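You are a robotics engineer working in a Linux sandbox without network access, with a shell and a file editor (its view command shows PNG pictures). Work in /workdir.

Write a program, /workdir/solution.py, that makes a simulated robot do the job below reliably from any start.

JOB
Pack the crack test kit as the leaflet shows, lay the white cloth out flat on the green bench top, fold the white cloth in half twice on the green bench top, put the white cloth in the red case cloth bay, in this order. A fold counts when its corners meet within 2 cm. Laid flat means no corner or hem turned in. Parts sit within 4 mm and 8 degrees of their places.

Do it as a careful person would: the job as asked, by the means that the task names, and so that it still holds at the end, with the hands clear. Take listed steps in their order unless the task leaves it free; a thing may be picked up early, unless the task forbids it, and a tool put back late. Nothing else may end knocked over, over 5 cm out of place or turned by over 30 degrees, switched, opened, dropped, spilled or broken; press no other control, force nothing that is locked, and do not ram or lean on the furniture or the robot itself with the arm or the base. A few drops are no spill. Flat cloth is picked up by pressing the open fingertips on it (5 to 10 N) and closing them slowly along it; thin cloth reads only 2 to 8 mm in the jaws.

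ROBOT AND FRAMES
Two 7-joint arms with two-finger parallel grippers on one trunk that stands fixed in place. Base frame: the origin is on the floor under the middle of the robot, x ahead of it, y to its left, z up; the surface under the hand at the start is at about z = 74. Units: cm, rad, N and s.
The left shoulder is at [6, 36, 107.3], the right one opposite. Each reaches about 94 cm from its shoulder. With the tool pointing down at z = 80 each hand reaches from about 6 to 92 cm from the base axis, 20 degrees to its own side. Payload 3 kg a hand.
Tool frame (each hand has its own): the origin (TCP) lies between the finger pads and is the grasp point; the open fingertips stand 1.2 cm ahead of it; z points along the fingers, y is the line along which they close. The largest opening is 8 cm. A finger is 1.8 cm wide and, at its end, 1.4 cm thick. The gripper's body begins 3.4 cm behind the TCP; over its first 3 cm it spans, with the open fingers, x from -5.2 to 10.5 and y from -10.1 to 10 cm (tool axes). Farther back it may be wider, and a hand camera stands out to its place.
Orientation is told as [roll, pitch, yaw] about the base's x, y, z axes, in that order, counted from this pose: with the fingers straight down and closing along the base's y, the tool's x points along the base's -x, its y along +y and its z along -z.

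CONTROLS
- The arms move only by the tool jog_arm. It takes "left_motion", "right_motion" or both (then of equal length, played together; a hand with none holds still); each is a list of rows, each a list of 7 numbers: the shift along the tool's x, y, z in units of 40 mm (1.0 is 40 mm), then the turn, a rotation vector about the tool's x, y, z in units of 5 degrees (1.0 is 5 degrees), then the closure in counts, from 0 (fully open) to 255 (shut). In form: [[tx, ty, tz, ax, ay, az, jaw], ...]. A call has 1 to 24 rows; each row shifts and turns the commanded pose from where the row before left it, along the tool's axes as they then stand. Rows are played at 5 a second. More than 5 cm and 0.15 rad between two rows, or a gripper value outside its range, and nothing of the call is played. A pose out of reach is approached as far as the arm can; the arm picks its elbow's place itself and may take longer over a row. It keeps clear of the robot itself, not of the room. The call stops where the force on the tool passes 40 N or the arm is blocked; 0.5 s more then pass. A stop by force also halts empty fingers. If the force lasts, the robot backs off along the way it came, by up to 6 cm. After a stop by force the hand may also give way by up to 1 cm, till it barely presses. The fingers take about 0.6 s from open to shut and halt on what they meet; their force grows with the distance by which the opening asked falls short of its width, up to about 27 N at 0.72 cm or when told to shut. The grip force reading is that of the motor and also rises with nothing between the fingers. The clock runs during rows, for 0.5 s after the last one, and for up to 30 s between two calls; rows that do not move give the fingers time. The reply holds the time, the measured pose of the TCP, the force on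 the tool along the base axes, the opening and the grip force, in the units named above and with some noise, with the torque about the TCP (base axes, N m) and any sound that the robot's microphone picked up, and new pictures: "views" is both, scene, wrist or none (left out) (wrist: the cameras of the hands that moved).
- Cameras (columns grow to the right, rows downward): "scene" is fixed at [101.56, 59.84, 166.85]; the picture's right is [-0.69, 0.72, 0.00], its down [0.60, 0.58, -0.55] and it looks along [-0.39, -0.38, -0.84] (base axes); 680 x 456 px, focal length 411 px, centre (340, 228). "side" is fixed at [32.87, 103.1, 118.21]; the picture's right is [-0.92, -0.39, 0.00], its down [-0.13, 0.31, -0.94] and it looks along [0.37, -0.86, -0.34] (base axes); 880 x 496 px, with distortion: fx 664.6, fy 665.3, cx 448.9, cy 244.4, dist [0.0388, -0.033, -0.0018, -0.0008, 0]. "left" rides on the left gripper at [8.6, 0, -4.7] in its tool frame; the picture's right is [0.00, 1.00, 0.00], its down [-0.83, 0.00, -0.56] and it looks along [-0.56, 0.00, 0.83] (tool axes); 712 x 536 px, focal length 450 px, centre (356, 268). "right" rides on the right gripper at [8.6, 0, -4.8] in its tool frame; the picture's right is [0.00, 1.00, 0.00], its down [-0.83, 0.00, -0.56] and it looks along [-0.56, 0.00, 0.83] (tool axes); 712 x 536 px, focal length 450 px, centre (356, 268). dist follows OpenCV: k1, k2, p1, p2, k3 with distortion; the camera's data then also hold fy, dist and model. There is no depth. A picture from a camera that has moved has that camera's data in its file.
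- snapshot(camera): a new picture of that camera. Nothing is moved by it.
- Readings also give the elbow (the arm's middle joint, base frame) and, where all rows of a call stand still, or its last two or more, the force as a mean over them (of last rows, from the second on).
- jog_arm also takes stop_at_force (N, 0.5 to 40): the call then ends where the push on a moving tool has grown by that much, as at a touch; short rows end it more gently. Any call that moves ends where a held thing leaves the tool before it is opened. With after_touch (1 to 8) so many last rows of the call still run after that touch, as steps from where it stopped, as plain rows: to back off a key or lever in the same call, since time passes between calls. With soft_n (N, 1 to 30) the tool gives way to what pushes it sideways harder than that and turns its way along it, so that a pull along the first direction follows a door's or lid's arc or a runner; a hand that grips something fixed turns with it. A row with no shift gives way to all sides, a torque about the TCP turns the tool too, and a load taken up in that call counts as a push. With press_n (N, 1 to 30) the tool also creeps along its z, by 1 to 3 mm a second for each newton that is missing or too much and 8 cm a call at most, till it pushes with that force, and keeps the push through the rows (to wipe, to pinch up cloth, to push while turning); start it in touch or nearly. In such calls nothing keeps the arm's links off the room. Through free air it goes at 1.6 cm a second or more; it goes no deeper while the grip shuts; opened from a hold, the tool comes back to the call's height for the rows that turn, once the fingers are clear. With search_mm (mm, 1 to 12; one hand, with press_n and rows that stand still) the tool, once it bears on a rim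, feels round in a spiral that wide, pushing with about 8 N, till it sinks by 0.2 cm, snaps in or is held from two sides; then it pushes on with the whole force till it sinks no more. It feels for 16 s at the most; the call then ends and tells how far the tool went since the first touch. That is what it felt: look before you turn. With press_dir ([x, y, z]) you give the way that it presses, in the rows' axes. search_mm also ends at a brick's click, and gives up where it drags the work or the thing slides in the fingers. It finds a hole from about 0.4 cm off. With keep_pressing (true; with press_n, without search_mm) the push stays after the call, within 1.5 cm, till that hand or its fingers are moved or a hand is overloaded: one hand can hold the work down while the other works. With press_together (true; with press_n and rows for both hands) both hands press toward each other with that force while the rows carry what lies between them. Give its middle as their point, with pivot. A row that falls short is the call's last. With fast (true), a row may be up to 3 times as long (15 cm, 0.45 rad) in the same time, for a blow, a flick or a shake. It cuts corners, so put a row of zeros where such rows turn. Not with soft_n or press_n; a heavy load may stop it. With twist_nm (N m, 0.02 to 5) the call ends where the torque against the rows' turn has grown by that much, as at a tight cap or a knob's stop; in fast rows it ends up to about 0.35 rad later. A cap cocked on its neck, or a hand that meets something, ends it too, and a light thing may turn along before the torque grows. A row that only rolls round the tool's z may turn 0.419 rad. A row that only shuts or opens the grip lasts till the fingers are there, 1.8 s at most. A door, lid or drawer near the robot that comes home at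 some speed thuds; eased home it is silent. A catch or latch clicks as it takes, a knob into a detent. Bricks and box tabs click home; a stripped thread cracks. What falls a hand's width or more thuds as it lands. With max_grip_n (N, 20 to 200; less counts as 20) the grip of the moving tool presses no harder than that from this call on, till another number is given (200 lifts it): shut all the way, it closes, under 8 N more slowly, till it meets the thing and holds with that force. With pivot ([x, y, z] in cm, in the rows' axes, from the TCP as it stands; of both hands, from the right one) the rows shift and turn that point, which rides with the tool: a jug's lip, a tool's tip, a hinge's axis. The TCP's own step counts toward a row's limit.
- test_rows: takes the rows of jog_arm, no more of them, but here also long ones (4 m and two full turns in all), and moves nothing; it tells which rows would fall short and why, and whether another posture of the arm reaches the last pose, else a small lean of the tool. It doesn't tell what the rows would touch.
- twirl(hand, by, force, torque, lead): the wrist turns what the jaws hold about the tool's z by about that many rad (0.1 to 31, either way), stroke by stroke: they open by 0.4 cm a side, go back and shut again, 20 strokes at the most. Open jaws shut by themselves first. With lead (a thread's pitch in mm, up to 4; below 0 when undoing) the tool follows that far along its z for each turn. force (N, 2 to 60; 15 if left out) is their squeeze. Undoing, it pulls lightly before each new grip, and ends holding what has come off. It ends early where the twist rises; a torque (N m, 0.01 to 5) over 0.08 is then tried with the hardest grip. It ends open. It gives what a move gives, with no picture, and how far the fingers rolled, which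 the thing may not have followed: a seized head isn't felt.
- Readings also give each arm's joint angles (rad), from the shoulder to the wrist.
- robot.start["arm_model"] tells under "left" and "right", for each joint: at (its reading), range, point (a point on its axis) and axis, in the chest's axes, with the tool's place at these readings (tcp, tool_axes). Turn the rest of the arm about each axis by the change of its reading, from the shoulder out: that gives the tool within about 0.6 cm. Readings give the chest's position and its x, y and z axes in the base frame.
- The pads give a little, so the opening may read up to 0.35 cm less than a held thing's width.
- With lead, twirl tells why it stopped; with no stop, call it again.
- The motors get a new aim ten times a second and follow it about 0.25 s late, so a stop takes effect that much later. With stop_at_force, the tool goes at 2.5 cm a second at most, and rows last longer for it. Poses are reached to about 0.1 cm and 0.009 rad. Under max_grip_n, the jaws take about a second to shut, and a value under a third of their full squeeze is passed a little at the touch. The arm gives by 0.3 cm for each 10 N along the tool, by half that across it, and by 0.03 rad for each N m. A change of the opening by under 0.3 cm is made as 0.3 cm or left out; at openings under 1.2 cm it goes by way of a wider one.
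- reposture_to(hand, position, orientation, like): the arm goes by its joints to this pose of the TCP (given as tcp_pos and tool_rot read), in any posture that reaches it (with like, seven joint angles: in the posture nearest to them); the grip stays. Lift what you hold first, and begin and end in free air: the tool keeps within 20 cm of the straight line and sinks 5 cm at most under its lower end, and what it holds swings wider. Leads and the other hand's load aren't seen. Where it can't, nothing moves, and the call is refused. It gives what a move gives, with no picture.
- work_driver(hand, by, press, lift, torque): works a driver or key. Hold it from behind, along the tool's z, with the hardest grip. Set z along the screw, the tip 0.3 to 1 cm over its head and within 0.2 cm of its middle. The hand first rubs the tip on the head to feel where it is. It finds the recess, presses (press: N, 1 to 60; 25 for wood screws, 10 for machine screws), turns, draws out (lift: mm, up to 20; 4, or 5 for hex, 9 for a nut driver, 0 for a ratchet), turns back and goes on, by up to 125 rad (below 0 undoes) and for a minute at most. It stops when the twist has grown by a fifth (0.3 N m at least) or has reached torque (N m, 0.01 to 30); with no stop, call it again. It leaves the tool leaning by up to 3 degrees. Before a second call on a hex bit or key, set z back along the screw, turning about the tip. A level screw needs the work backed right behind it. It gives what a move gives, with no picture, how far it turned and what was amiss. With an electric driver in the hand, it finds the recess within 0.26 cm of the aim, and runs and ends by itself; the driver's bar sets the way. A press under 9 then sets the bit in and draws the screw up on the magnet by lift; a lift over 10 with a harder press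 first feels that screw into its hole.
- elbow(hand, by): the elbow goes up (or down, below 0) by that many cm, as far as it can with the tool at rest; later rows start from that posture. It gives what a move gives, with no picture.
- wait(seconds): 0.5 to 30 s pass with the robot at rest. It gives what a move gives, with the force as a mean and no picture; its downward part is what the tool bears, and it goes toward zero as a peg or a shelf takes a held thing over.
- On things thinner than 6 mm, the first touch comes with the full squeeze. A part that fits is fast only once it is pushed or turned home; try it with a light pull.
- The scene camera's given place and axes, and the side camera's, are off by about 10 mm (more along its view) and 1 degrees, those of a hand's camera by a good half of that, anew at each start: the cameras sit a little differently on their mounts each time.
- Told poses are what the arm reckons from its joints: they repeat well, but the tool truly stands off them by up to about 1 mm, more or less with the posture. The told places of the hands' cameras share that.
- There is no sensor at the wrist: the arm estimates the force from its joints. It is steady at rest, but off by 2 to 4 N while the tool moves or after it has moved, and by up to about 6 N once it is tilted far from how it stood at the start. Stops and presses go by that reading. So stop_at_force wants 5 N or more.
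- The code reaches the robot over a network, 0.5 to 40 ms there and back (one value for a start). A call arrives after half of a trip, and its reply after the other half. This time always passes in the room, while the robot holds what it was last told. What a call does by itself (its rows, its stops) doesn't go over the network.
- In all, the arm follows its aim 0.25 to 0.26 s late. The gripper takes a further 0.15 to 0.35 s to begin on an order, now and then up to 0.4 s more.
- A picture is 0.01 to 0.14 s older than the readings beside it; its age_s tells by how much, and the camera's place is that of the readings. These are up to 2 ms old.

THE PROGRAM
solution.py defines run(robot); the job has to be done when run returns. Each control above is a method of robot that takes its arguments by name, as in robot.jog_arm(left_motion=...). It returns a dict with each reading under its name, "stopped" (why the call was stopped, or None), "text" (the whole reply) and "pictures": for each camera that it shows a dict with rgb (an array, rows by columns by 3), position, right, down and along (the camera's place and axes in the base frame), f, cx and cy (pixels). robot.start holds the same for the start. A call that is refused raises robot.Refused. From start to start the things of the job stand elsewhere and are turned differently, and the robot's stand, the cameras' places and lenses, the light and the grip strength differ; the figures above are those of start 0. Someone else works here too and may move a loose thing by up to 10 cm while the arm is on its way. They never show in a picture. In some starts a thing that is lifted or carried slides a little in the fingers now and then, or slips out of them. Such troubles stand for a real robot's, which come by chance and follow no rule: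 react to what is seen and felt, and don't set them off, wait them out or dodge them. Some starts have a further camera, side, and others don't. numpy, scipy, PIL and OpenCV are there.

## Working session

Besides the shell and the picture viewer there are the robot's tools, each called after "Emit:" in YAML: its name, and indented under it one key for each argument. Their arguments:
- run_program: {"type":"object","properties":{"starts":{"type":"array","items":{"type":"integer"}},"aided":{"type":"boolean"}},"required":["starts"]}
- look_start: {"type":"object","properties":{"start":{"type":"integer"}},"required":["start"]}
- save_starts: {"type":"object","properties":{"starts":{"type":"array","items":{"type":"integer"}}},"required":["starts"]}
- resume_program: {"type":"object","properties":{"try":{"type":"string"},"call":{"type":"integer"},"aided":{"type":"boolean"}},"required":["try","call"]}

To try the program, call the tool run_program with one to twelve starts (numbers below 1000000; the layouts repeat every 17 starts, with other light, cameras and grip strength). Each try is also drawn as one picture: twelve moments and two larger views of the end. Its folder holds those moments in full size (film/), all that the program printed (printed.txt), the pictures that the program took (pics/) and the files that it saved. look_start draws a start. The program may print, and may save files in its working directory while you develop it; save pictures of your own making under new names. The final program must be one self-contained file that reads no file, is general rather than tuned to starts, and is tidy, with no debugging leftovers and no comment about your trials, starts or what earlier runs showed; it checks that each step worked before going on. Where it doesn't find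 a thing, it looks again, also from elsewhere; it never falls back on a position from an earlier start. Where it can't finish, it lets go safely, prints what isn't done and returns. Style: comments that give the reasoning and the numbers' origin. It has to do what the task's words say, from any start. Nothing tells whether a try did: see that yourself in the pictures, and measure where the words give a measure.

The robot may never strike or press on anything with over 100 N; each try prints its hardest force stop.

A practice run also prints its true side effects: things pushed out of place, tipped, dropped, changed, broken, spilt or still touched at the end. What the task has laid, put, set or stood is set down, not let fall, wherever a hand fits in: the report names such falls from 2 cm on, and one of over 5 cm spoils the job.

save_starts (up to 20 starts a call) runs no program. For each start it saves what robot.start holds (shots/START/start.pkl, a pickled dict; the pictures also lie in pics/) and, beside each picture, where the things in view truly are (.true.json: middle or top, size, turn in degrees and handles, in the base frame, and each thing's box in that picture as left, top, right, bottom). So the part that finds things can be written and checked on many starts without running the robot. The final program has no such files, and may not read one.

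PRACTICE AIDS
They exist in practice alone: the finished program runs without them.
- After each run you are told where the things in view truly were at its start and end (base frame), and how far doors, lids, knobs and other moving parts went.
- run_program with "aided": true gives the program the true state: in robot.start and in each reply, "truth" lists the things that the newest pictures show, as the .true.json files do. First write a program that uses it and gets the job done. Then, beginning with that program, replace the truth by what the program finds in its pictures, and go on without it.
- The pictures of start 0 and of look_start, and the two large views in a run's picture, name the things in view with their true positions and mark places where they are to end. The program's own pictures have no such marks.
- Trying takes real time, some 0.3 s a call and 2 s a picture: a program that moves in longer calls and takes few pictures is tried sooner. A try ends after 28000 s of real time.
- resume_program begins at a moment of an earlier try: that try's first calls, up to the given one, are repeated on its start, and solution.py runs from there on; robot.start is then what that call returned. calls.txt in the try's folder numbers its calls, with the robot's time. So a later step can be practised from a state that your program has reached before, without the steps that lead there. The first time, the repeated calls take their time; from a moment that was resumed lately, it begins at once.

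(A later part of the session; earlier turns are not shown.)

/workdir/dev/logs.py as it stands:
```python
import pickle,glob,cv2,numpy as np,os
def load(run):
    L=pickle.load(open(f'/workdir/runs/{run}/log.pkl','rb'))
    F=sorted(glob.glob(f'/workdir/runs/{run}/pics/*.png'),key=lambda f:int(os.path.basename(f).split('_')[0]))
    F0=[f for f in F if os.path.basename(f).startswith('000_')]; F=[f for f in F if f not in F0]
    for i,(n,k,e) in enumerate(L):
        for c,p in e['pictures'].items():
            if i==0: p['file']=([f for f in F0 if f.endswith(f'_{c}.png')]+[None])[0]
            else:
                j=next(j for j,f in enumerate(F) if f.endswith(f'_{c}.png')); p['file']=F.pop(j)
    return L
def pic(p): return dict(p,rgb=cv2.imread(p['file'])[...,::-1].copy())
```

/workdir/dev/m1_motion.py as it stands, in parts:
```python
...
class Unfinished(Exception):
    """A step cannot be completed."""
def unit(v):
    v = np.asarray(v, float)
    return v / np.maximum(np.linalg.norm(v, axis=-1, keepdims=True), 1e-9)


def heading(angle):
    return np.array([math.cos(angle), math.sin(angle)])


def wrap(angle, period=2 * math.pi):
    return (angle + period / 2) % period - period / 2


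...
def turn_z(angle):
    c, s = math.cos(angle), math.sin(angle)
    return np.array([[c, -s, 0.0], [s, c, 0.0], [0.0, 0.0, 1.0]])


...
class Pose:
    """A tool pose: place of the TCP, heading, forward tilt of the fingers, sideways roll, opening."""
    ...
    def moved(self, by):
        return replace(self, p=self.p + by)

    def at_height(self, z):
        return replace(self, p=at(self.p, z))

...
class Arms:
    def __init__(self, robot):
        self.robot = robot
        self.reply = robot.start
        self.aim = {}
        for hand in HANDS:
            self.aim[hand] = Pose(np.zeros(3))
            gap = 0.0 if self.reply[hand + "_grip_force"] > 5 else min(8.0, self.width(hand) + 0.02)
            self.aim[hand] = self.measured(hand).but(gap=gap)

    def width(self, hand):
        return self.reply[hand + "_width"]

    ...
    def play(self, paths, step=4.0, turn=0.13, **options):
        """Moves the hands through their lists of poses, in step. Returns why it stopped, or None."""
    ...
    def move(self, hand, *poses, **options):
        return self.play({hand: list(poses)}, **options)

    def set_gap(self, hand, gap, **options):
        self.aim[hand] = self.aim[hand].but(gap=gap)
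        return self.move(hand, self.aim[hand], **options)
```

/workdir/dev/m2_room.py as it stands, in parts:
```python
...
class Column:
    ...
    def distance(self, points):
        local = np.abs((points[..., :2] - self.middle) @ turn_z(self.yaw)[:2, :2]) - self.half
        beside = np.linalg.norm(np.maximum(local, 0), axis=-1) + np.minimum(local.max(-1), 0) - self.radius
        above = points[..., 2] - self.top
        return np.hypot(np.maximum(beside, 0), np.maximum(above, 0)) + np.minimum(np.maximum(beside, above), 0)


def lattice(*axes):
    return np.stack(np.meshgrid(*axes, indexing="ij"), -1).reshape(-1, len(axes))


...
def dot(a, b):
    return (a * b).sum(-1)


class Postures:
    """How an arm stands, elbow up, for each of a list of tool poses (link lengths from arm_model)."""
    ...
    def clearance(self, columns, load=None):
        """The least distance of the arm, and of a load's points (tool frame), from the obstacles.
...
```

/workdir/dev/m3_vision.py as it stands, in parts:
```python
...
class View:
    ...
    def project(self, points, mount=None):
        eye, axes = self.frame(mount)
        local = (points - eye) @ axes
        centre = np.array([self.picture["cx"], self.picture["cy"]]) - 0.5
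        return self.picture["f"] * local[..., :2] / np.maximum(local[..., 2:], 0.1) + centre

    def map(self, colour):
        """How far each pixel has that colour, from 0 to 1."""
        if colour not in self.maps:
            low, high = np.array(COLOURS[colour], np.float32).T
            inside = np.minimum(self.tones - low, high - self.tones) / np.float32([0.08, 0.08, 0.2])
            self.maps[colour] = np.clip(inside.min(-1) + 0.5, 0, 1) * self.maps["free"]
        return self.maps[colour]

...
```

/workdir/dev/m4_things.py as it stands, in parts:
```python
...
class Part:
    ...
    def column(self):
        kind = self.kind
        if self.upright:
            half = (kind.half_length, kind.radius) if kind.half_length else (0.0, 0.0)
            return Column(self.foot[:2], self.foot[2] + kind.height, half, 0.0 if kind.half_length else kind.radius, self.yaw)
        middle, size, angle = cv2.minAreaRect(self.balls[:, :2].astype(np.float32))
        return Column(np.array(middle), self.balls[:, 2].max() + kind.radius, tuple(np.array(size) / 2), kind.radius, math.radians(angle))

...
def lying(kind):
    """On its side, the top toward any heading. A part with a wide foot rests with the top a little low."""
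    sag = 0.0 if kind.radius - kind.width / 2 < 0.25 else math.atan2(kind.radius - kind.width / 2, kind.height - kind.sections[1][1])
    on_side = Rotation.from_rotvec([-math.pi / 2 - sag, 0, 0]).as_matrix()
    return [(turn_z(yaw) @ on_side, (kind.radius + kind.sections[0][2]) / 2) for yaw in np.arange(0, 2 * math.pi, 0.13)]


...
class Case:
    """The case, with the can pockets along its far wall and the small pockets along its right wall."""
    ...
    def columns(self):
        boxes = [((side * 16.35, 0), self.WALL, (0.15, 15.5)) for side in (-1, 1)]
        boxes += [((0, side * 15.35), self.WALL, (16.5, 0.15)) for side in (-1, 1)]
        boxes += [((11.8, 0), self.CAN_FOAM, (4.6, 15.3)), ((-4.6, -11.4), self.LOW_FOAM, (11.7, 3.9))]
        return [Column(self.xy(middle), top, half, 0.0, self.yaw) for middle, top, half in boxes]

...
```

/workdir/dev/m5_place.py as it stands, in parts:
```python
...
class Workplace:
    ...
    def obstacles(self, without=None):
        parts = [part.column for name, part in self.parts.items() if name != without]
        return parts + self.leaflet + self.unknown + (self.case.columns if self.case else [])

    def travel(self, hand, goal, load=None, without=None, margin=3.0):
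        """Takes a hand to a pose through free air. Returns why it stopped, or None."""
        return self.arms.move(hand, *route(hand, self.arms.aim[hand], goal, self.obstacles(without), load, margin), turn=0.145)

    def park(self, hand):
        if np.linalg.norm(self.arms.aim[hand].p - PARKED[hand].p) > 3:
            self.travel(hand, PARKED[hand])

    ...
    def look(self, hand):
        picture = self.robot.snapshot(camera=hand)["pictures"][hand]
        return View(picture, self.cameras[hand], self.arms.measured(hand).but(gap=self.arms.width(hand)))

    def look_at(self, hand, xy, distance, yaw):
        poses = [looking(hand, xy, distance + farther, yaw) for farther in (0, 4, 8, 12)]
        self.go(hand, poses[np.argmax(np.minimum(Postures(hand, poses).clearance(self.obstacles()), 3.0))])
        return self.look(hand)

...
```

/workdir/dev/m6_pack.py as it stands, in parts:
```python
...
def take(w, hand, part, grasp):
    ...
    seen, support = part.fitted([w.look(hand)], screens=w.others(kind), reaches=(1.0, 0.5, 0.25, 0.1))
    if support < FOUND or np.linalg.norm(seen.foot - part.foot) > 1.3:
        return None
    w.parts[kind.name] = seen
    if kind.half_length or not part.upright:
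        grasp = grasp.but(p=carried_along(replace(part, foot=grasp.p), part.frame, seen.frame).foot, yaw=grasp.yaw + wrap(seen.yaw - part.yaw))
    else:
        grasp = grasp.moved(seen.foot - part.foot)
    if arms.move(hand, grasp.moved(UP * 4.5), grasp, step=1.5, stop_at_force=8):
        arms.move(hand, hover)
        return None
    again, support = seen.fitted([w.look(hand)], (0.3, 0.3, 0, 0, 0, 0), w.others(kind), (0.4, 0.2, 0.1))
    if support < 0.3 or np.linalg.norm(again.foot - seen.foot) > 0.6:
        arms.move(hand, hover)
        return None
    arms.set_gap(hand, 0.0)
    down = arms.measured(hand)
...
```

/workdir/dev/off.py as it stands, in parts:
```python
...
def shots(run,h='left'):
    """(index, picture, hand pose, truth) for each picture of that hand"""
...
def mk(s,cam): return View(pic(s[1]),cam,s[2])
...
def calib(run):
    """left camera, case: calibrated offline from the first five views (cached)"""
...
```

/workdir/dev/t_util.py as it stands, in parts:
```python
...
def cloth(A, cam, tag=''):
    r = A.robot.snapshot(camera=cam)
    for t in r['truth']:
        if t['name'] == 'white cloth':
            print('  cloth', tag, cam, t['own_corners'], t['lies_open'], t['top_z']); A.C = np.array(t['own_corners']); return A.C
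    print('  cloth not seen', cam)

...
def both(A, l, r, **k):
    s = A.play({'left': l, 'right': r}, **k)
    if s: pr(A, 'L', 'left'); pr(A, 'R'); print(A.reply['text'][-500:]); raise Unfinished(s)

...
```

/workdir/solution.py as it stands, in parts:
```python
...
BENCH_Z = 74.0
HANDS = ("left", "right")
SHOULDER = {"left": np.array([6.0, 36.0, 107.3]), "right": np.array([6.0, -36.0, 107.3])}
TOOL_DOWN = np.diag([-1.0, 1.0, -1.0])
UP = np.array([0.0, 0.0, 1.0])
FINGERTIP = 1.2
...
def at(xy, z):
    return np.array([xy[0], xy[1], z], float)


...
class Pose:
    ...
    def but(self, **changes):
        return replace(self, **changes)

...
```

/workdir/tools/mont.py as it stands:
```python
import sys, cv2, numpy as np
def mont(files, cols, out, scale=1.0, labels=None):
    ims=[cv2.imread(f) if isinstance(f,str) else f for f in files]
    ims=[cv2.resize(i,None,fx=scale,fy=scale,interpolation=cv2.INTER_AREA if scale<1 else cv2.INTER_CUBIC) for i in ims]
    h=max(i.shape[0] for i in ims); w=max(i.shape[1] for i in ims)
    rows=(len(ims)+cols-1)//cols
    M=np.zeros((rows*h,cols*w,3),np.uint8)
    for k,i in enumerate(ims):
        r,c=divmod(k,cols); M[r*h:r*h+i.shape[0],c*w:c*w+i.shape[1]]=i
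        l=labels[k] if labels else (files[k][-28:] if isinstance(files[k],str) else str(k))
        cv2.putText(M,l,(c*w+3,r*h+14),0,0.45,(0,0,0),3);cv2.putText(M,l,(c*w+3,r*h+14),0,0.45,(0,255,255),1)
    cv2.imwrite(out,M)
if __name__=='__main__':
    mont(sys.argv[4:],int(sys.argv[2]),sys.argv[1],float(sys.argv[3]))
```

View /workdir/view/a.png

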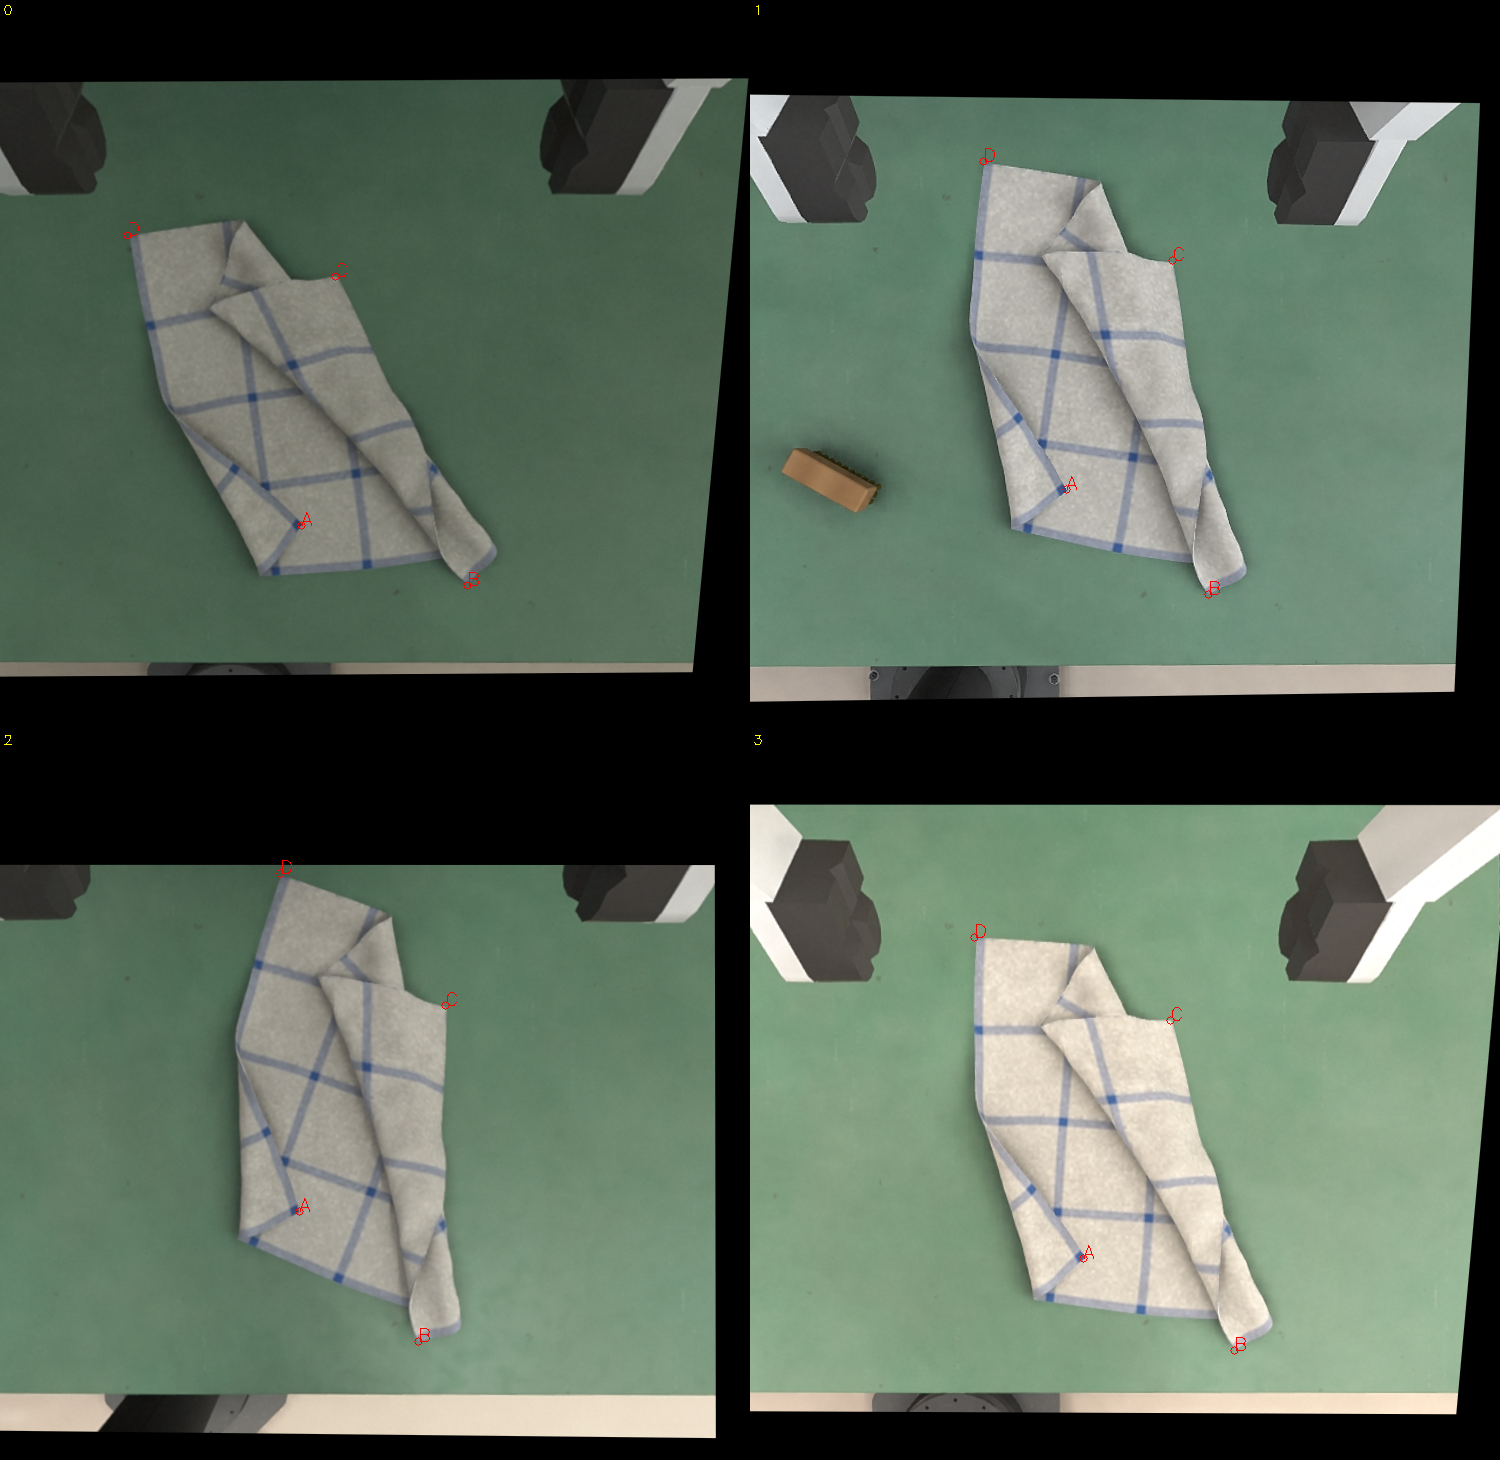

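```bash
cd /workdir && grep -n "test_rows" -B6 -A6 runs/002_start2/solution.py | head -50; grep -i -m6 "row" runs/002_start2/printed.txt | cut -c1-600; grep cloth runs/014_start2/printed.txt | tail -3 | cut -c1-200;  grep -E "cloth|nip|grip" runs/032_start2/printed.txt | cut -c1-200
```

```text
57-    A.go('left', [([50, 30, 110], rpy(0, 0, 0))]); show('back')
58-    A.go('right', [([60, -26, 110], rpy(0, 0.59, 0))], views='wrist'); show('cloth')
59-    A.go('right', [([45, -26, 110], rpy(0, 0, 0))], views='wrist'); show('cloth')
60-    A.go('right', [([45, -45, 85], rpy(0, 0, 0.8))], views='wrist'); show('cloth')
61-    A.go('right', [([80, -50, 85], rpy(0, 0, 2.0))], views='wrist'); show('cloth')
62-    print(robot.snapshot(camera='right').keys())
63:    print(robot.test_rows(right_motion=[[-3,0,0,0,0,0,0],[0,-10,0,0,0,0,0]]))
{'stopped': None, 'text': 'right hand would fall short: row 2 (row 2: the arm is stretched; short by 27.2 cm and 0.0 rad; no clear posture reaches the last pose from here)', 'right hand would fall short': 'row 2 (row 2: the arm is stretched; short by 27.2 cm and 0.0 rad; no clear posture reaches the last pose from here)', 'truth': [{'name': 'blue cleaner can', 'centre': [62.7, -0.9, 81.5], 'size': [5.2, 5.2, 15.0], 'yaw': 39.0, 'tilt': 0, 'foot_top_z': [74.0, 89.0]}, {'name': 'red dye can', 'centre': [53.6, 5.8, 81.5], 'size': [5.2, 5.2, 15.0], 'yaw': -50.0, 'tilt': 0, 'foot_top_z': [74.0, 89.
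  cloth stretched side [[28.9, 1.2, 78.8], [31.6, -33.4, 79.5], [32.7, -32.1, 111.8], [32.6, 2.9, 111.2]] 0.11 113.9
  cloth laid side [[38.8, 3.2, 74.1], [39.4, -33.7, 74.1], [74.1, -32.0, 75.0], [74.1, 2.4, 74.1]] 0.95 76.7
  cloth flat right [[38.9, 3.2, 74.1], [39.4, -33.7, 74.1], [75.8, -32.8, 75.1], [75.6, 3.6, 74.1]] 0.98 75.1
  cloth hang side [[30.6, 2.0, 77.7], [29.8, -35.4, 77.9], [30.7, -35.3, 77.8], [30.8, 2.0, 78.1]] 0.12 95.5
  cloth in side [[37.2, 2.1, 74.3], [37.0, -35.2, 74.3], [36.8, -35.1, 74.1], [37.5, 2.6, 74.1]] 0.49 77.6
  cloth laid left [[36.8, -8.7, 74.3], [60.5, -37.6, 74.3], [60.2, -37.7, 74.1], [36.7, -8.1, 74.1]] 0.49 77.4
  cloth fold right [[36.8, -8.8, 74.3], [60.5, -37.6, 74.3], [60.2, -37.7, 74.1], [36.7, -8.2, 74.1]] 0.51 75.6
nip 263.9 [60.44, -12.7, 76.95] [0.001, 0.0, -2.459] [-0.6, -1.0, 0.9] 0.36 19.7 
nip 263.9 [49.99, -21.43, 77.17] [0.0, 0.0, 0.679] [-1.0, -1.8, 0.2] 0.42 3.6 
  cloth up left [[39.1, -10.7, 74.4], [59.1, -34.3, 74.3], [59.6, -34.8, 74.1], [39.0, -9.9, 74.1]] 0.43 78.5
  cloth hang side [[30.2, -21.3, 79.4], [33.4, -21.0, 77.8], [32.4, -21.1, 77.4], [30.6, -19.7, 77.2]] 0.06 96.2
  cloth in side [[37.6, -20.9, 74.7], [36.9, -20.9, 74.1], [36.6, -21.1, 74.6], [35.3, -18.9, 74.2]] 0.24 78.3
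  cloth laid left [[42.5, -21.0, 74.7], [41.9, -20.9, 74.1], [41.6, -21.2, 74.6], [40.3, -19.0, 74.2]] 0.24 78.1
  cloth fold right [[42.5, -21.0, 74.7], [41.9, -20.9, 74.1], [41.6, -21.2, 74.7], [40.3, -19.0, 74.1]] 0.27 76.4
```

```bash
cd /workdir && cat > dev/m7_sheet.py <<'E'


# ---------------------------------------------------------------- seeing the cloth

CLOTH_SIDE = 37.0
CELL = 0.1


def left_of(v):
    return np.array([-v[1], v[0]])


def bearing_of(v):
    return math.atan2(v[1], v[0])


def line_through(points):
    line = cv2.fitLine(points.astype(np.float32), cv2.DIST_HUBER, 0.1, 0.01, 0.01).ravel().astype(float)
    return line[2:], line[:2]


def crossing(first, second):
    (p, u), (q, v) = first, second
    return p + u * ((q - p) @ left_of(v)) / (u @ left_of(v))


@dataclass(frozen=True)
class Corner:
    """A corner of the cloth's outline, the ways its two legs run, and how unlike a true corner it is."""
    xy: np.ndarray
    legs: tuple
    doubt: float


class Sheet:
    """The cloth from above. The pictures are projected on the level z between the places low and high,
    each spot from the one that sees it most steeply; the cloth is the largest pale patch off the columns."""

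    def __init__(self, views, low, high, z, columns=()):
        self.low = np.array(low)
        xs, ys = (np.arange(a, b, CELL) for a, b in zip(low, high))
        spots = lattice(xs, ys, [z]).reshape(len(xs), len(ys), 3)
        steepest, cover, self.light = np.zeros((3, len(xs), len(ys)), np.float32)
        for view in views:
            pixels = np.clip(view.project(spots), -9, 9999).astype(np.float32)
            pale = (1 - view.map("bench")) * (1 - view.map("red")) * (1 - view.map("dark"))
            free, pale, light = (cv2.remap(layer, pixels, None, cv2.INTER_LINEAR) for layer in (view.map("free"), pale, view.tones[..., 2].copy()))
            steep = (free > 0.99) * unit(view.eye - spots)[..., 2]
            better = steep > steepest
            steepest[better], cover[better], self.light[better] = steep[better], pale[better], light[better]
        coarse = spots[::5, ::5]
        taken = np.min([np.ones(coarse.shape[:2])] + [column.distance(coarse) for column in columns], axis=0) < 0.4
        cover[np.kron(taken, np.ones((5, 5), bool))[:len(xs), :len(ys)]] = 0
        patches, _ = ndimage.label(ndimage.binary_opening(cv2.GaussianBlur(cover, (0, 0), 1) > 0.5, iterations=2))
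        self.mask = ndimage.binary_fill_holes(patches == 1 + np.bincount(patches.ravel(), minlength=2)[1:].argmax())
        self.area = self.mask.sum() * CELL ** 2
        # Less than half the twice folded cloth is no cloth.
        self.found = self.area > CLOTH_SIDE ** 2 / 8
        self.whole = self.found and not (ndimage.binary_dilation(self.mask, iterations=4) & (steepest == 0)).any()
        if self.found:
            contour = max(cv2.findContours(self.mask.astype(np.uint8), cv2.RETR_EXTERNAL, cv2.CHAIN_APPROX_NONE)[0], key=len)
            ring = ndimage.gaussian_filter1d(self.low + CELL * contour[:, 0, ::-1], 1.5, axis=0, mode="wrap")
            run = np.r_[0, np.cumsum(np.linalg.norm(np.diff(ring, axis=0), axis=1))]
            self.outline = np.transpose([np.interp(np.arange(0, run[-1], CELL), run, ring[:, i]) for i in (0, 1)])
            self.middle = self.low + CELL * np.argwhere(self.mask).mean(0)
            self.depth = CELL * ndimage.distance_transform_edt(self.mask)

    def read(self, layer, xy):
        return ndimage.map_coordinates(layer, np.moveaxis((xy - self.low) / CELL, -1, 0), order=1)

    def inner_spots(self, depth):
        """Spots 1 cm apart that lie at least this far inside the outline."""
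        return self.low + np.argwhere(self.depth[::10, ::10] > depth) * 10 * CELL

    def corners(self):
        """The outline's corners, the likeliest first. A true corner is square, its hems are straight and
        the pattern runs along them; where a crease meets a hem, that hem runs slantwise into the corner."""
        ring, reach, corners = self.outline, round(3.5 / CELL), []
        ahead, back = (unit(np.roll(ring, shift, 0) - ring) for shift in (-reach, reach))
        sharpness = np.where(self.read(self.depth, ring + ahead + back) > 0, dot(ahead, back), -1)
        for index in np.flatnonzero((sharpness > -0.6) & (sharpness == ndimage.maximum_filter1d(sharpness, reach, mode="wrap"))):
            sides = [ring[(index + way * np.arange(6, reach)) % len(ring)] for way in (1, -1)]
            lines = [line_through(side) for side in sides]
            legs = tuple(u * np.sign(u @ (p - ring[index])) for p, u in lines)
            if abs(legs[0] @ legs[1]) < 0.7:
                xy, steps = crossing(*lines), np.arange(0.5, 3.7, 0.2)
                light = self.read(self.light, xy + steps[:, None, None] * legs[0] + steps[:, None] * legs[1])
                slantwise = (light - light.mean(0) - light.mean(1)[:, None] + light.mean()).std()
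                crooked = max(np.std((side - p) @ left_of(u)) for side, (p, u) in zip(sides, lines))
                corners.append(Corner(xy, legs, abs(legs[0] @ legs[1]) / 0.3 + slantwise / 0.03 + crooked / 0.1))
        return sorted(corners, key=lambda corner: corner.doubt)

    def quad(self, angle):
        """The four sides' crossings, near left, near right, far right and far left for one who faces about
        the heading angle, and the heading that is truly square to the cloth."""
        middle, _, degrees = cv2.minAreaRect(self.outline.astype(np.float32))
        angle += wrap(math.radians(degrees) - angle, math.pi / 2)
        local = (self.outline - middle) @ turn_z(angle)[:2, :2]
        local /= np.abs(local).max(0)
        lines = [line_through(self.outline[(local[:, axis] * sign > 0) & (np.abs(local[:, 1 - axis]) < np.minimum(0.8, np.abs(local[:, axis])))])
                 for axis, sign in ((1, 1), (0, -1), (1, -1), (0, 1))]
        corners = np.array([crossing(lines[i], lines[(i + 1) % 4]) for i in range(4)])
        return corners, bearing_of(corners[2] + corners[3] - corners[0] - corners[1])

    def misfit(self, angle, depth, width):
        """By how much its sides are shorter and longer than those of a rectangle, and its corners blunt."""
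        corners = self.quad(angle)[0]
        excess = np.linalg.norm(corners - np.roll(corners, -1, 0), axis=1) - [width, depth, width, depth]
        return -excess.min(), excess.max(), np.linalg.norm(self.outline - corners[:, None], axis=2).min(1).max()
E
cat > /tmp/b.py <<'E'
exec(open('/workdir/dev/off.py').read())
ims=[]
for n in (17,21,27,33):
    run=f'044_start{n}'; cam,case,rc=calib(run); R=shots(run,'right'); V=[mk(s,rc) for s in R[-2:]]; T=np.array(R[-1][3]['white cloth']['own_corners'])[:,:2]
    e=case.middle[0]-21.3
    for vs in (V[:1],V):
        t=time.time(); s=Sheet(vs,(e+.5,case.middle[1]-98.5),(e+60.5,case.middle[1]+10),74.3,[case.footprint]); C=s.corners()
        print(n,s.whole,round(s.area),round(time.time()-t,2),[( 'ABCD'[np.linalg.norm(T-c.xy,axis=1).argmin()], round(np.linalg.norm(T-c.xy,axis=1).min(),2), round(c.doubt,2)) for c in C])
E
python /tmp/b.py | sed 's/np.float64//g'
```

```text
17 True 748 0.41 [('D', (0.22), (0.51)), ('B', (0.3), (1.21)), ('B', (4.73), (1.58)), ('C', (0.23), (1.82)), ('A', (6.51), (5.23)), ('C', (10.74), (6.64))]
17 True 746 0.62 [('D', (0.08), (0.55)), ('B', (0.3), (1.21)), ('B', (4.62), (1.47)), ('C', (0.09), (1.91)), ('A', (6.51), (5.23))]
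21 True 751 0.37 [('D', (0.2), (0.62)), ('B', (0.32), (1.1)), ('B', (4.45), (1.6)), ('C', (0.32), (2.1)), ('A', (6.79), (4.88)), ('C', (10.69), (6.85))]
21 True 753 0.53 [('D', (0.1), (0.58)), ('B', (0.32), (1.1)), ('B', (4.45), (1.6)), ('C', (0.11), (1.91)), ('A', (6.79), (4.88)), ('C', (10.65), (6.86))]
27 True 751 0.45 [('D', (0.19), (0.65)), ('B', (4.51), (1.39)), ('B', (0.36), (1.44)), ('C', (0.28), (1.93)), ('A', (6.74), (4.63))]
27 True 754 0.59 [('D', (0.07), (0.52)), ('B', (4.51), (1.39)), ('B', (0.35), (1.46)), ('C', (0.2), (1.97)), ('A', (6.72), (4.71)), ('C', (10.67), (6.63))]
33 True 751 0.39 [('D', (0.17), (0.61)), ('B', (0.27), (1.26)), ('B', (4.62), (1.47)), ('C', (0.06), (1.91)), ('A', (6.41), (4.57)), ('C', (10.79), (6.61))]
33 True 750 0.45 [('D', (0.09), (0.62)), ('B', (0.27), (1.26)), ('B', (4.62), (1.47)), ('C', (0.01), (1.79)), ('A', (6.41), (4.57)), ('C', (10.91), (6.73))]
```

```bash
cd /workdir && cat > dev/m8_cloth.py <<'E'


# ---------------------------------------------------------------- handling the cloth

class Mishap(Exception):
    """The cloth has got away, or an arm was stopped while it held it."""


TOUCH_Z = BENCH_Z + FINGERTIP + 0.3
HOVER_Z = 88.0
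# Where the right hand's camera looks for the cloth, from the case's middle.
CLOTH_VIEWS = [(4, -58), (4, -80), (4, -36), (22, -58)]


def see_cloth(w, hand="right", near=None, distance=50):
    """Looks where the cloth should be, then from other headings and places till all of it is seen."""
    low, high = (w.near_edge + 0.4, w.case.middle[1] - 98.5), (w.near_edge + 60.5, w.case.middle[1] + 10)
    views, places = [], [w.case.xy(offset) for offset in CLOTH_VIEWS]
    xy = places.pop(0) if near is None else near
    for yaw in (0.0, 0.7, -0.7, 0.0, 0.7, -0.7):
        views.append(w.look_at(hand, xy, distance, yaw))
        sheet = Sheet(views, low, high, BENCH_Z + 0.3, [w.case.footprint] + w.leaflet[:1])
        if sheet.whole:
            return sheet
        hand, distance, xy = "right", 50, sheet.middle if sheet.found or not places else places.pop(0)
    raise Unfinished("the cloth is not to be seen")


def leaned(pose, toward):
    """The pose with the fingers swung toward a level vector, by its length in rad."""
    axes = Rotation.from_rotvec(np.cross(at(toward, 0), UP)).as_matrix() @ pose.axes
    roll, pitch, yaw = Rotation.from_matrix(axes @ TOOL_DOWN).as_euler("xyz")
    return pose.but(yaw=pose.yaw + wrap(yaw - pose.yaw), tilt=-pitch, roll=roll)


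def within_reach(hand, pose):
    """The pose with the fingers swung outward where the arm is too short, and inward where it is too close."""
    outward = unit(pose.p[:2] - SHOULDER[hand][:2])
    options = [leaned(pose, outward * lean) for lean in sorted(np.arange(-0.7, 0.46, 0.05), key=abs)]
    return options[np.argmax(np.minimum(Postures(hand, options).spare, 0.5))]


def facing(middle, z, span, angle=0.0, lean=0.0):
    """Both hands shut, span apart and facing each other, the fingers closing along the heading angle."""
    poses = {}
    for hand, side in zip(HANDS, (1, -1)):
        pose = Pose(at(middle + side * span / 2 * left_of(heading(angle)), z), angle - side * math.pi / 2, gap=0.0)
        poses[hand] = leaned(pose, lean * heading(angle)) if lean else within_reach(hand, pose)
    return poses


def carry(w, stations, step, **options):
    """Takes the hands that hold the cloth through these poses."""
    hands = stations[0]
    stopped = w.arms.play({hand: [poses[hand] for poses in stations] for hand in hands}, step=step, **options)
    if (stopped and "stop_at_force" not in options) or min(map(w.arms.width, hands)) < 0.05:
        raise Mishap(stopped)
    return stopped


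def set_fingertips(w, sheet, poses, force):
    """Presses the open fingertips on the cloth, unless a last look shows that it has been moved."""
    arms = w.arms
    for hand in HANDS:
        if hand not in poses:
            w.park(hand)
    for hand in reversed(HANDS):
        if hand in poses and w.travel(hand, poses[hand].at_height(HOVER_Z)):
            return False
    for hand in poses:
        spots = sheet.inner_spots(1.0)
        spots = spots[np.linalg.norm(spots - poses[hand].p[:2], axis=1) < 18]
        view = w.look(hand)
        if view.read(view.project(np.c_[spots, np.full(len(spots), BENCH_Z + 0.3)]), "bench").sum() > 12:
            return False
    if arms.play({hand: [pose.at_height(TOUCH_Z + 2.3)] for hand, pose in poses.items()}):
        return False
    arms.play({hand: [pose.at_height(TOUCH_Z + 0.5)] for hand, pose in poses.items()}, step=0.7)
    # The push takes about 2 s to build up; before that the pads slide on the cloth.
    arms.play({hand: [arms.aim[hand]] * 14 for hand in poses}, press_n=force)
    return True


def withdraw(w, hands):
    w.arms.play({hand: [w.arms.aim[hand].at_height(max(w.arms.aim[hand].p[2], HOVER_Z))] for hand in hands})


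def slide(w, sheet, hand, pose, shift, turn):
    """Slides the cloth under the fingertips. It grips itself better than the bench, so its layers keep together."""
    if set_fingertips(w, sheet, {hand: pose}, 6):
        start = w.arms.aim[hand]
        w.arms.move(hand, start.but(p=start.p + at(shift, 0), yaw=start.yaw + turn), step=1.0, turn=0.1, press_n=6)
    withdraw(w, [hand])


def pinch(w, sheet, poses, force):
    """Pinches up the cloth, with one hand or both. Returns whether all hold it; if not, it is left lying."""
    arms = w.arms
    if set_fingertips(w, sheet, poses, force):
        for _ in range(4):
            # A pleat that buckles between the pads reads as a thing that left them, which ends the call.
            widest = max(arms.aim[hand].gap for hand in poses)
            gaps = list(np.arange(widest - 0.5, 1.3, -1.0)) + [0.0, 0.0]
            if not arms.play({hand: [arms.aim[hand].but(gap=min(gap, arms.aim[hand].gap)) for gap in gaps] for hand in poses}, press_n=force):
                break
            for hand in poses:
                arms.aim[hand] = arms.aim[hand].but(gap=arms.width(hand))
        for _ in range(2):
            # Fingers that have halted on the pleat only squeeze it when they shut anew.
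            weak = [hand for hand in poses if arms.reply[hand + "_grip_force"] < 10]
            if weak:
                arms.play({hand: [arms.aim[hand].but(gap=gap) for gap in (1.6, 0.0, 0.0)] for hand in weak}, press_n=force)
        arms.play({hand: [arms.aim[hand].at_height(TOUCH_Z + 1.5 + 0.05 * force).but(gap=0.0)] for hand in poses}, step=1.0)
        if min(map(arms.width, poses)) > 0.08:
            return True
        # Opening on the bench smooths out what the other hand had gathered.
        arms.play({hand: [pose.at_height(TOUCH_Z).but(gap=0.0)] for hand, pose in poses.items()}, step=0.7)
        arms.play({hand: [arms.aim[hand].but(gap=share * pose.gap) for share in (0, 0, 0, 0.5, 1)] for hand, pose in poses.items()}, press_n=7)
    withdraw(w, poses)
    return False


def drop_over_bench(w):
    """After a mishap: what still hangs in a hand is brought over the bench and laid down drawn out."""
    arms, middle = w.arms, np.array([w.near_edge + 12, w.case.middle[1] - 50])
    holding = [hand for hand in HANDS if arms.width(hand) > 0.05 and arms.aim[hand].gap == 0]
    for hand in HANDS:
        if hand not in holding:
            arms.set_gap(hand, 8.0)
            w.park(hand)
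    if len(holding) == 2:
        span = np.linalg.norm(arms.aim["left"].p - arms.aim["right"].p)
        stations = [facing(middle, 114, span), facing(middle + [22, 0], TOUCH_Z + 2, span)]
    else:
        stations = [{hand: within_reach(hand, arms.aim[hand].but(p=at(xy, z), tilt=0.0, roll=0.0)) for hand in holding}
                    for xy, z in ((arms.aim[holding[0]].p, 114), (middle, 120), (middle + [22, 8], TOUCH_Z + 2))] if holding else []
    if holding:
        arms.play({hand: [poses[hand] for poses in stations] for hand in holding}, step=2.0)
        arms.play({hand: [arms.aim[hand].but(gap=8.0)] for hand in holding})
        withdraw(w, holding)


# ---------------------------------------------------------------- laying it flat

def corner_pinch(corner, partner):
    """The pinch on a corner, 2.4 cm along its side hem and closing along it, facing the other corner."""
    shared, side = sorted(corner.legs, key=lambda leg: -leg @ (partner.xy - corner.xy))
    across = left_of(side) * np.sign(left_of(side) @ shared)
    return Pose(at(corner.xy + 2.4 * side + 1.1 * across, TOUCH_Z), bearing_of(across), gap=3.0)


def usable(w, hand, poses, spare, room):
    postures = Postures(hand, poses)
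    return (postures.spare > spare) & (postures.clearance(w.obstacles()) > room)


def slid(xy, centre, shift, turn):
    return centre + shift + (xy - centre) @ turn_z(turn)[:2, :2].T


def plan_pinches(w, sheet, pair):
    """The least slide of the cloth after which the hands can pinch this pair of corners, left and right.
    Returns (cost, shift, turn, the pinches as the cloth now lies), or None."""
    line = bearing_of(pair[0].xy - pair[1].xy) - math.pi / 2
    pinches = {hand: corner_pinch(corner, partner) for hand, corner, partner in zip(HANDS, pair, pair[::-1])}
    spots, moves = sheet.inner_spots(0.3)[::5], []
    for turn in np.arange(-4, 5) * 0.35:
        # Hands on a line more than 0.9 rad from the shoulders' line would cross the arms.
        if abs(wrap(line + turn)) < 0.9:
            shifts = lattice(np.arange(-30, 31, 2.0), np.arange(-36, 45, 2.0))
            places = slid(spots, sheet.middle, shifts[:, None], turn)
            on_bench = (places[..., 0] > w.near_edge) & (places[..., 0] < w.near_edge + 61) & (places[..., 1] > w.case.middle[1] - 99)
            places = np.concatenate([places, np.full(places.shape[:2] + (1,), BENCH_Z)], -1)
            free = np.min([column.distance(places).min(1) for column in [w.case.footprint] + w.leaflet[:1]], axis=0) > 2
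            moves += [(np.linalg.norm(shift) + 30 * abs(turn), shift, turn) for shift, fine in zip(shifts, free & (on_bench.mean(1) > 0.9))
                      if fine or not (turn or shift.any())]
    moves.sort(key=lambda move: move[0])
    for first in range(0, len(moves), 200):
        some = moves[first:first + 200]
        # A slide aims well inside the limits, since it is not exact.
        slack, fine = np.array([1.5 * (cost > 0) for cost, _, _ in some]), True
        for hand, side in zip(HANDS, (1, -1)):
            pose = pinches[hand]
            poses = [pose.but(p=at(slid(pose.p[:2], sheet.middle, shift, turn), TOUCH_Z), yaw=wrap(pose.yaw + turn + side * math.pi / 2) - side * math.pi / 2)
                     for _, shift, turn in some]
            fine &= usable(w, hand, poses, 0.5 + slack, 0.5 + slack * 0.5) & (np.array([q.p[0] for q in poses]) > w.near_edge + 3 + slack)
        if fine.any():
            return (*some[fine.argmax()], pinches)
    return None


def plan_lift(w, sheet, shunned):
    """Chooses two corners that seem to share a hem; those near the shunned spots have been tried in vain."""
    corners, pairs = sheet.corners()[:6], []
    for a in corners:
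        for b in corners:
            line = b.xy - a.xy
            astray = sum(1 - max(leg @ unit(line) * way for leg in corner.legs) for corner, way in ((a, 1), (b, -1)))
            if 14 < np.linalg.norm(line) < CLOTH_SIDE + 1.5 and line[1] < 0.5 * np.linalg.norm(line):
                vain = sum(np.linalg.norm(corner.xy - xy) < 3 for corner in (a, b) for xy in shunned)
                pairs.append((a.doubt + b.doubt + 2 * astray + 0.3 * vain, (a, b)))
    best = None
    for doubt, pair in sorted(pairs, key=lambda option: option[0]):
        if best and doubt > best[0]:
            break
        plan = plan_pinches(w, sheet, pair)
        if plan and (not best or doubt + 0.02 * plan[0] < best[0]):
            best = (doubt + 0.02 * plan[0], *plan[1:])
    if not best:
        raise Unfinished("no two corners of the cloth can be got at")
    return best[1:]


def slide_whole(w, sheet, shift, turn):
    """Slides the cloth by a spot on its leading side, so that it is pulled rather than pushed."""
    spots = sheet.inner_spots(2.0)
    lead = sheet.middle + 10 * unit(shift) / (1 + 5 * abs(turn))
    spots, options = spots[np.argsort(np.linalg.norm(spots - lead, axis=1))[:60]], []
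    for hand in HANDS:
        starts = [Pose(at(xy, TOUCH_Z), yaw, gap=7.0) for xy in spots for yaw in np.arange(-1.8, 1.81, 0.3)]
        ends = [q.but(p=at(slid(q.p[:2], sheet.middle, shift, turn), TOUCH_Z), yaw=q.yaw + turn) for q in starts]
        tips = np.array([[q.p[:2] + side * 4.2 * left_of(heading(q.yaw)) for side in (-1, 1)] for q in starts])
        fine = (sheet.read(sheet.depth, tips).min(1) > 1.5) & usable(w, hand, starts, 0.5, 0.5) & usable(w, hand, ends, 0.5, 0.5)
        options += [(np.linalg.norm(a.p[:2] - lead) + 2 * (hand == "left"), hand, a, b)
                    for a, b, ok in zip(starts, ends, fine) if ok and b.p[0] > w.near_edge + 6]
    if not options:
        raise Unfinished("no hand can slide the cloth")
    _, hand, start, end = min(options, key=lambda option: option[0])
    slide(w, sheet, hand, start, (end.p - start.p)[:2], turn)


def laying_line(w):
    """The y along which the cloth is laid: as far left as case and leaflet allow, for the left arm's reach."""
    ys = w.case.middle[1] + np.arange(-43, -56, -1.0)
    room = [Postures("left", [facing(np.array([w.near_edge + x, y]), TOUCH_Z + 1.5, 35)["left"] for x in (25, 31, 37.5)]).clearance(w.obstacles()).min()
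            for y in ys]
    return ys[np.argmax(np.minimum(room, 1.4))]


def spread(w):
    """Hangs the cloth by the two corners in front of the bench, draws the hem taut, and wipes the cloth
    over the bench's edge. A hem that touched down on the top first would stay tucked under."""
    arms, edge, y = w.arms, w.near_edge, laying_line(w)
    left, right = (arms.aim[hand].p[:2] for hand in HANDS)
    span = np.clip(np.linalg.norm(left - right), 29, 33)
    half_way = ((left + right) / 2 + [edge + 14, y]) / 2
    carry(w, [facing(half_way, 100, (span + np.linalg.norm(left - right)) / 2, (bearing_of(left - right) - math.pi / 2) / 3),
              facing(np.array([edge + 14, y]), 114, span), facing(np.array([edge - 3.2, y]), 114, span)], 3.0)
    for _ in range(2):
        if span < 33.5:
            carry(w, [facing(np.array([edge - 3.2, y]), 114, CLOTH_SIDE)], 0.4, stop_at_force=6)
            span = arms.aim["left"].p[1] - arms.aim["right"].p[1]
    carry(w, [facing(np.array([edge + x, y]), z, span - 0.8) for x, z in ((-3.2, 114), (-3.2, 105), (11.5, 103), (24.5, 90), (37.5, 77))], 2.0)
    arms.play({hand: [arms.aim[hand].but(gap=3.0)] * 2 for hand in HANDS})
    withdraw(w, HANDS)
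    return np.array([edge + 22, y])


def is_flat(sheet):
    short, _, blunt = sheet.misfit(0.0, CLOTH_SIDE, CLOTH_SIDE)
    return sheet.area > 0.965 * CLOTH_SIDE ** 2 and short < 1.2 and blunt < 1.2


def lay_flat(w):
    """Returns the cloth as seen lying flat."""
    near, shunned = None, []
    for _ in range(12):
        sheet = see_cloth(w, near=near)
        if is_flat(sheet):
            return sheet
        shift, turn, pinches = plan_lift(w, sheet, shunned)
        near = sheet.middle + shift
        if turn or shift.any():
            slide_whole(w, sheet, shift, turn)
            continue
        pinches = {hand: pose.but(yaw=wrap(pose.yaw + side * math.pi / 2) - side * math.pi / 2) for (hand, pose), side in zip(pinches.items(), (1, -1))}
        if pinch(w, sheet, pinches, 7):
            near, shunned = spread(w), []
        else:
            shunned += [pose.p[:2] for hand, pose in pinches.items()]
    raise Unfinished("the cloth does not lie flat")


# ---------------------------------------------------------------- folding

def fold(w, sheet, left, right, gap, force, y, turn, run):
    """Folds the cloth along the line between two spots. It is lifted by that line, so that its halves hang
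    with their corners together, and wiped over the bench's edge; the last run cm curve to the heading turn.
    Returns where it then lies, or None where it could not be pinched."""
    arms, edge = w.arms, w.near_edge
    middle, span, angle = (left + right) / 2, np.linalg.norm(left - right), bearing_of(left - right) - math.pi / 2
    if not pinch(w, sheet, {hand: pose.but(gap=gap, tilt=0.0, roll=0.0) for hand, pose in facing(middle, TOUCH_Z, span, angle).items()}, force):
        return None
    carry(w, [facing(middle, 95, span, angle)], 2.0)
    # Fingers that point back let the cloth trail without a kink, and keep the wrists off the shoulders.
    carry(w, [facing(np.array([edge - 1.7, y]), 95, span, lean=-0.4)], 2.5)
    stations = [facing(np.array([edge + x, y]), z, span, lean=-0.4) for x, z in ((-1.7, 83), (3.8, 77.5), (18.8, 77))]
    middle = np.array([edge + 18.8, y])
    for share in np.arange(1, 7) / 6:
        middle = middle + run / 6 * heading(turn * share)
        stations.append(facing(middle, 76.8, span, turn * share, lean=-0.4))
    carry(w, stations, 1.5)
    # The pinched ridge is let go and pushed over by the rear fingers.
    arms.play({hand: [arms.aim[hand].but(gap=2.6)] * 2 for hand in HANDS})
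    arms.play({hand: [arms.aim[hand].moved(at(ahead * heading(turn), rise)) for ahead, rise in ((3, 0.3), (5, 2.5))] for hand in HANDS}, step=0.8)
    withdraw(w, HANDS)
    return middle - 7 * heading(turn)


# The strip is left turned by this much, so that its middle line is 0.87 rad from the shoulders' line.
STRIP_HEADING = 0.7


def fold_to_strip(w, sheet):
    """Returns the strip as seen, its crease on the far side."""
    for _ in range(4):
        (near_left, near_right, far_right, far_left), _ = sheet.quad(0.0)
        inward = unit(near_right + far_right - near_left - far_left)
        # The far corners keep a wrinkle from the pinch, so the middle is measured from the near ones.
        left = near_left + unit(far_left - near_left) * CLOTH_SIDE / 2 + 1.6 * inward
        right = near_right + unit(far_right - near_right) * CLOTH_SIDE / 2 - 1.6 * inward
        place = fold(w, sheet, left, right, 6.0, 12, w.case.middle[1] - 47, STRIP_HEADING, 9)
        if place is not None:
            return see_cloth(w, near=place, distance=42)
        sheet = see_cloth(w, near=sheet.middle)
        if not is_flat(sheet):
            break
    raise Mishap("the first fold was not pinched")


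def fold_to_square(w, sheet):
    """Returns the square as seen, the second crease on the far side and the first on the left."""
    for _ in range(4):
        (near_left, near_right, far_right, far_left), angle = sheet.quad(STRIP_HEADING)
        hems, crease = (near_left + near_right) / 2, (far_left + far_right) / 2
        # Pads 6.5 cm apart and a firm push gather both layers; narrower, the lower one stays down.
        place = fold(w, sheet, hems + 15.8 * unit(crease - hems), hems + 2.2 * unit(crease - hems), 6.5, 20, w.case.middle[1] - 42, 0.0, 5)
        if place is not None:
            return see_cloth(w, near=place, distance=36)
        sheet = see_cloth(w, near=sheet.middle, distance=42)
    raise Mishap("the second fold was not pinched")


# ---------------------------------------------------------------- into the bay

def see_in_bay(w):
    views = [w.look_at("left", w.case.xy(Case.BAY), 36, yaw) for yaw in (0.0, -0.8)]
    return Sheet(views, w.case.middle - [21, 24], w.case.middle + [7.5, 21], Case.FLOOR + 0.7)


def put_in_bay(w, sheet):
    """Hanging from one point the square would fall into pleats. So it is turned with its second crease
    toward the case, taken by that crease and drawn low over the case's right wall."""
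    arms, case = w.arms, w.case
    before, ahead, angle = case.xy((-8.5, -38)), case.yaw + math.pi / 2, 0.0
    for gap, inside in [(2.6, 2.0), (2.6, 2.0), (3.2, 2.6), (3.2, 2.6), (3.8, 3.2), (3.8, 3.2)]:
        corners, angle = sheet.quad(angle)
        middle = corners.mean(0)
        if np.linalg.norm(middle - before) > 3 or abs(angle - ahead) > 0.15:
            slide(w, sheet, "left", Pose(at(middle, TOUCH_Z), angle - math.pi / 2), before - middle, ahead - angle)
            sheet, angle = see_cloth(w, "left", before, 36), ahead
            continue
        # One finger stands on the bench as a wall; the other rolls the crease against it.
        crease = (corners[2] + corners[3]) / 2 - 1.0 * left_of(heading(angle))
        grasp = Pose(at(crease + (gap / 2 - inside) * heading(angle), TOUCH_Z), angle - math.pi / 2, gap=gap)
        if pinch(w, sheet, {"left": grasp}, 9):
            break
        sheet = see_cloth(w, "left", before, 36)
    else:
        raise Mishap("the crease was not pinched")
    way = [(-7.5, -26, 80), (-7.5, -20, 85.5), (-7.5, -9, 85.5), (-7.2, -2, 81.5), (-6, 5, 79), (-3.8, 11.6, 77.3)]
    carry(w, [{"left": Pose(at(case.xy((x, y)), z), case.yaw, gap=0.0)} for x, y, z in way], 1.2)
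    arms.set_gap("left", 2.0)
    withdraw(w, ["left"])
    bay = case.xy(Case.BAY)
    for _ in range(3):
        sheet = see_in_bay(w)
        if not sheet.found:
            break
        if (np.abs((sheet.outline - bay) @ turn_z(case.yaw)[:2, :2]) < Case.BAY_HALF).all():
            return sheet
        corners, angle = sheet.quad(ahead)
        slide(w, sheet, "left", Pose(at(corners.mean(0), TOUCH_Z + 0.6), angle - math.pi / 2), bay - corners.mean(0), ahead - angle)
    raise Unfinished("the cloth does not lie within the bay")
E
cat > /tmp/b.py <<'E'
exec(open('/workdir/dev/off.py').read())
import pickle,json
run='044_start21'; cam,case,rc=calib(run); R=shots(run,'right'); V=[mk(s,rc) for s in R[-2:]]; T0=np.array(R[-1][3]['white cloth']['own_corners'])[:,:2]
print(open('/workdir/dev/o5.py').read()[:1500])
E
python /tmp/b.py
```

```text
exec(open('/workdir/dev/off.py').read())
import json
def fake(s):
    T={}
    for c in ('scene','left','right'):
        j=json.load(open(f'/workdir/shots/{s}/pics/000_{c}.true.json'))
        for t in (j if isinstance(j,list) else j.get('things',j)): T[t['name']]=t
    w=Workplace.__new__(Workplace); c=np.array(T['red case']['centre'][:2]); w.case=Case(c,0.); w.unknown=[]; w.near_edge=c[0]-21.3
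    w.pockets=dict(zip(('white can','red can','blue can'),Case.CAN_POCKETS),**Case.SMALL_POCKETS)
    m=np.array(T['test kit leaflet']['centre'][:2]) if 'test kit leaflet' in T else c+[30,-3]
    w.leaflet=[Column(m+[k*1.35,0],74+(k+1)*5.3,(9.65-k*1.35,21)) for k in range(5)]
    w.parts={k.name:Part(k,at(T[NAMES[k.name]]['centre'],74),turn_z(wrap(math.radians(T[NAMES[k.name]]['yaw']+90),math.pi))) for k in KINDS}
    return w,T
if __name__=='__main__':
  for s in range(17):
    w,T=fake(s); txt=''
    for k in KINDS:
        p=plan_transfer(w,'left',w.parts[k.name],w.home(k)); txt+=' | %.1f t%.2f d%.1f'%(p[0],p[1].tilt,74+k.height-p[1].p[2]) if p else ' | NONE'
        if not p or p[0]>5:
            spot=Part(k,at(w.case.xy((-2,-30)),74),np.eye(3)); txt+=str([(lambda q:q and round(q[0],1))(plan_transfer(w,h,w.parts[k.name],spot)) for h in HANDS])
        w.parts[k.name]=w.home(k)
    print(s,txt)
  w,T=fake(2)
  for k in KINDS:
    w.parts[k.name]=w.home(k)
  for k in KINDS[2:5]:
    txt=''
    for ax,h in lying(k)[::6]:
        p=Part(k,at(w.case.xy((0,-30)),74+h)-ax[:,2]*sum(k.se
```

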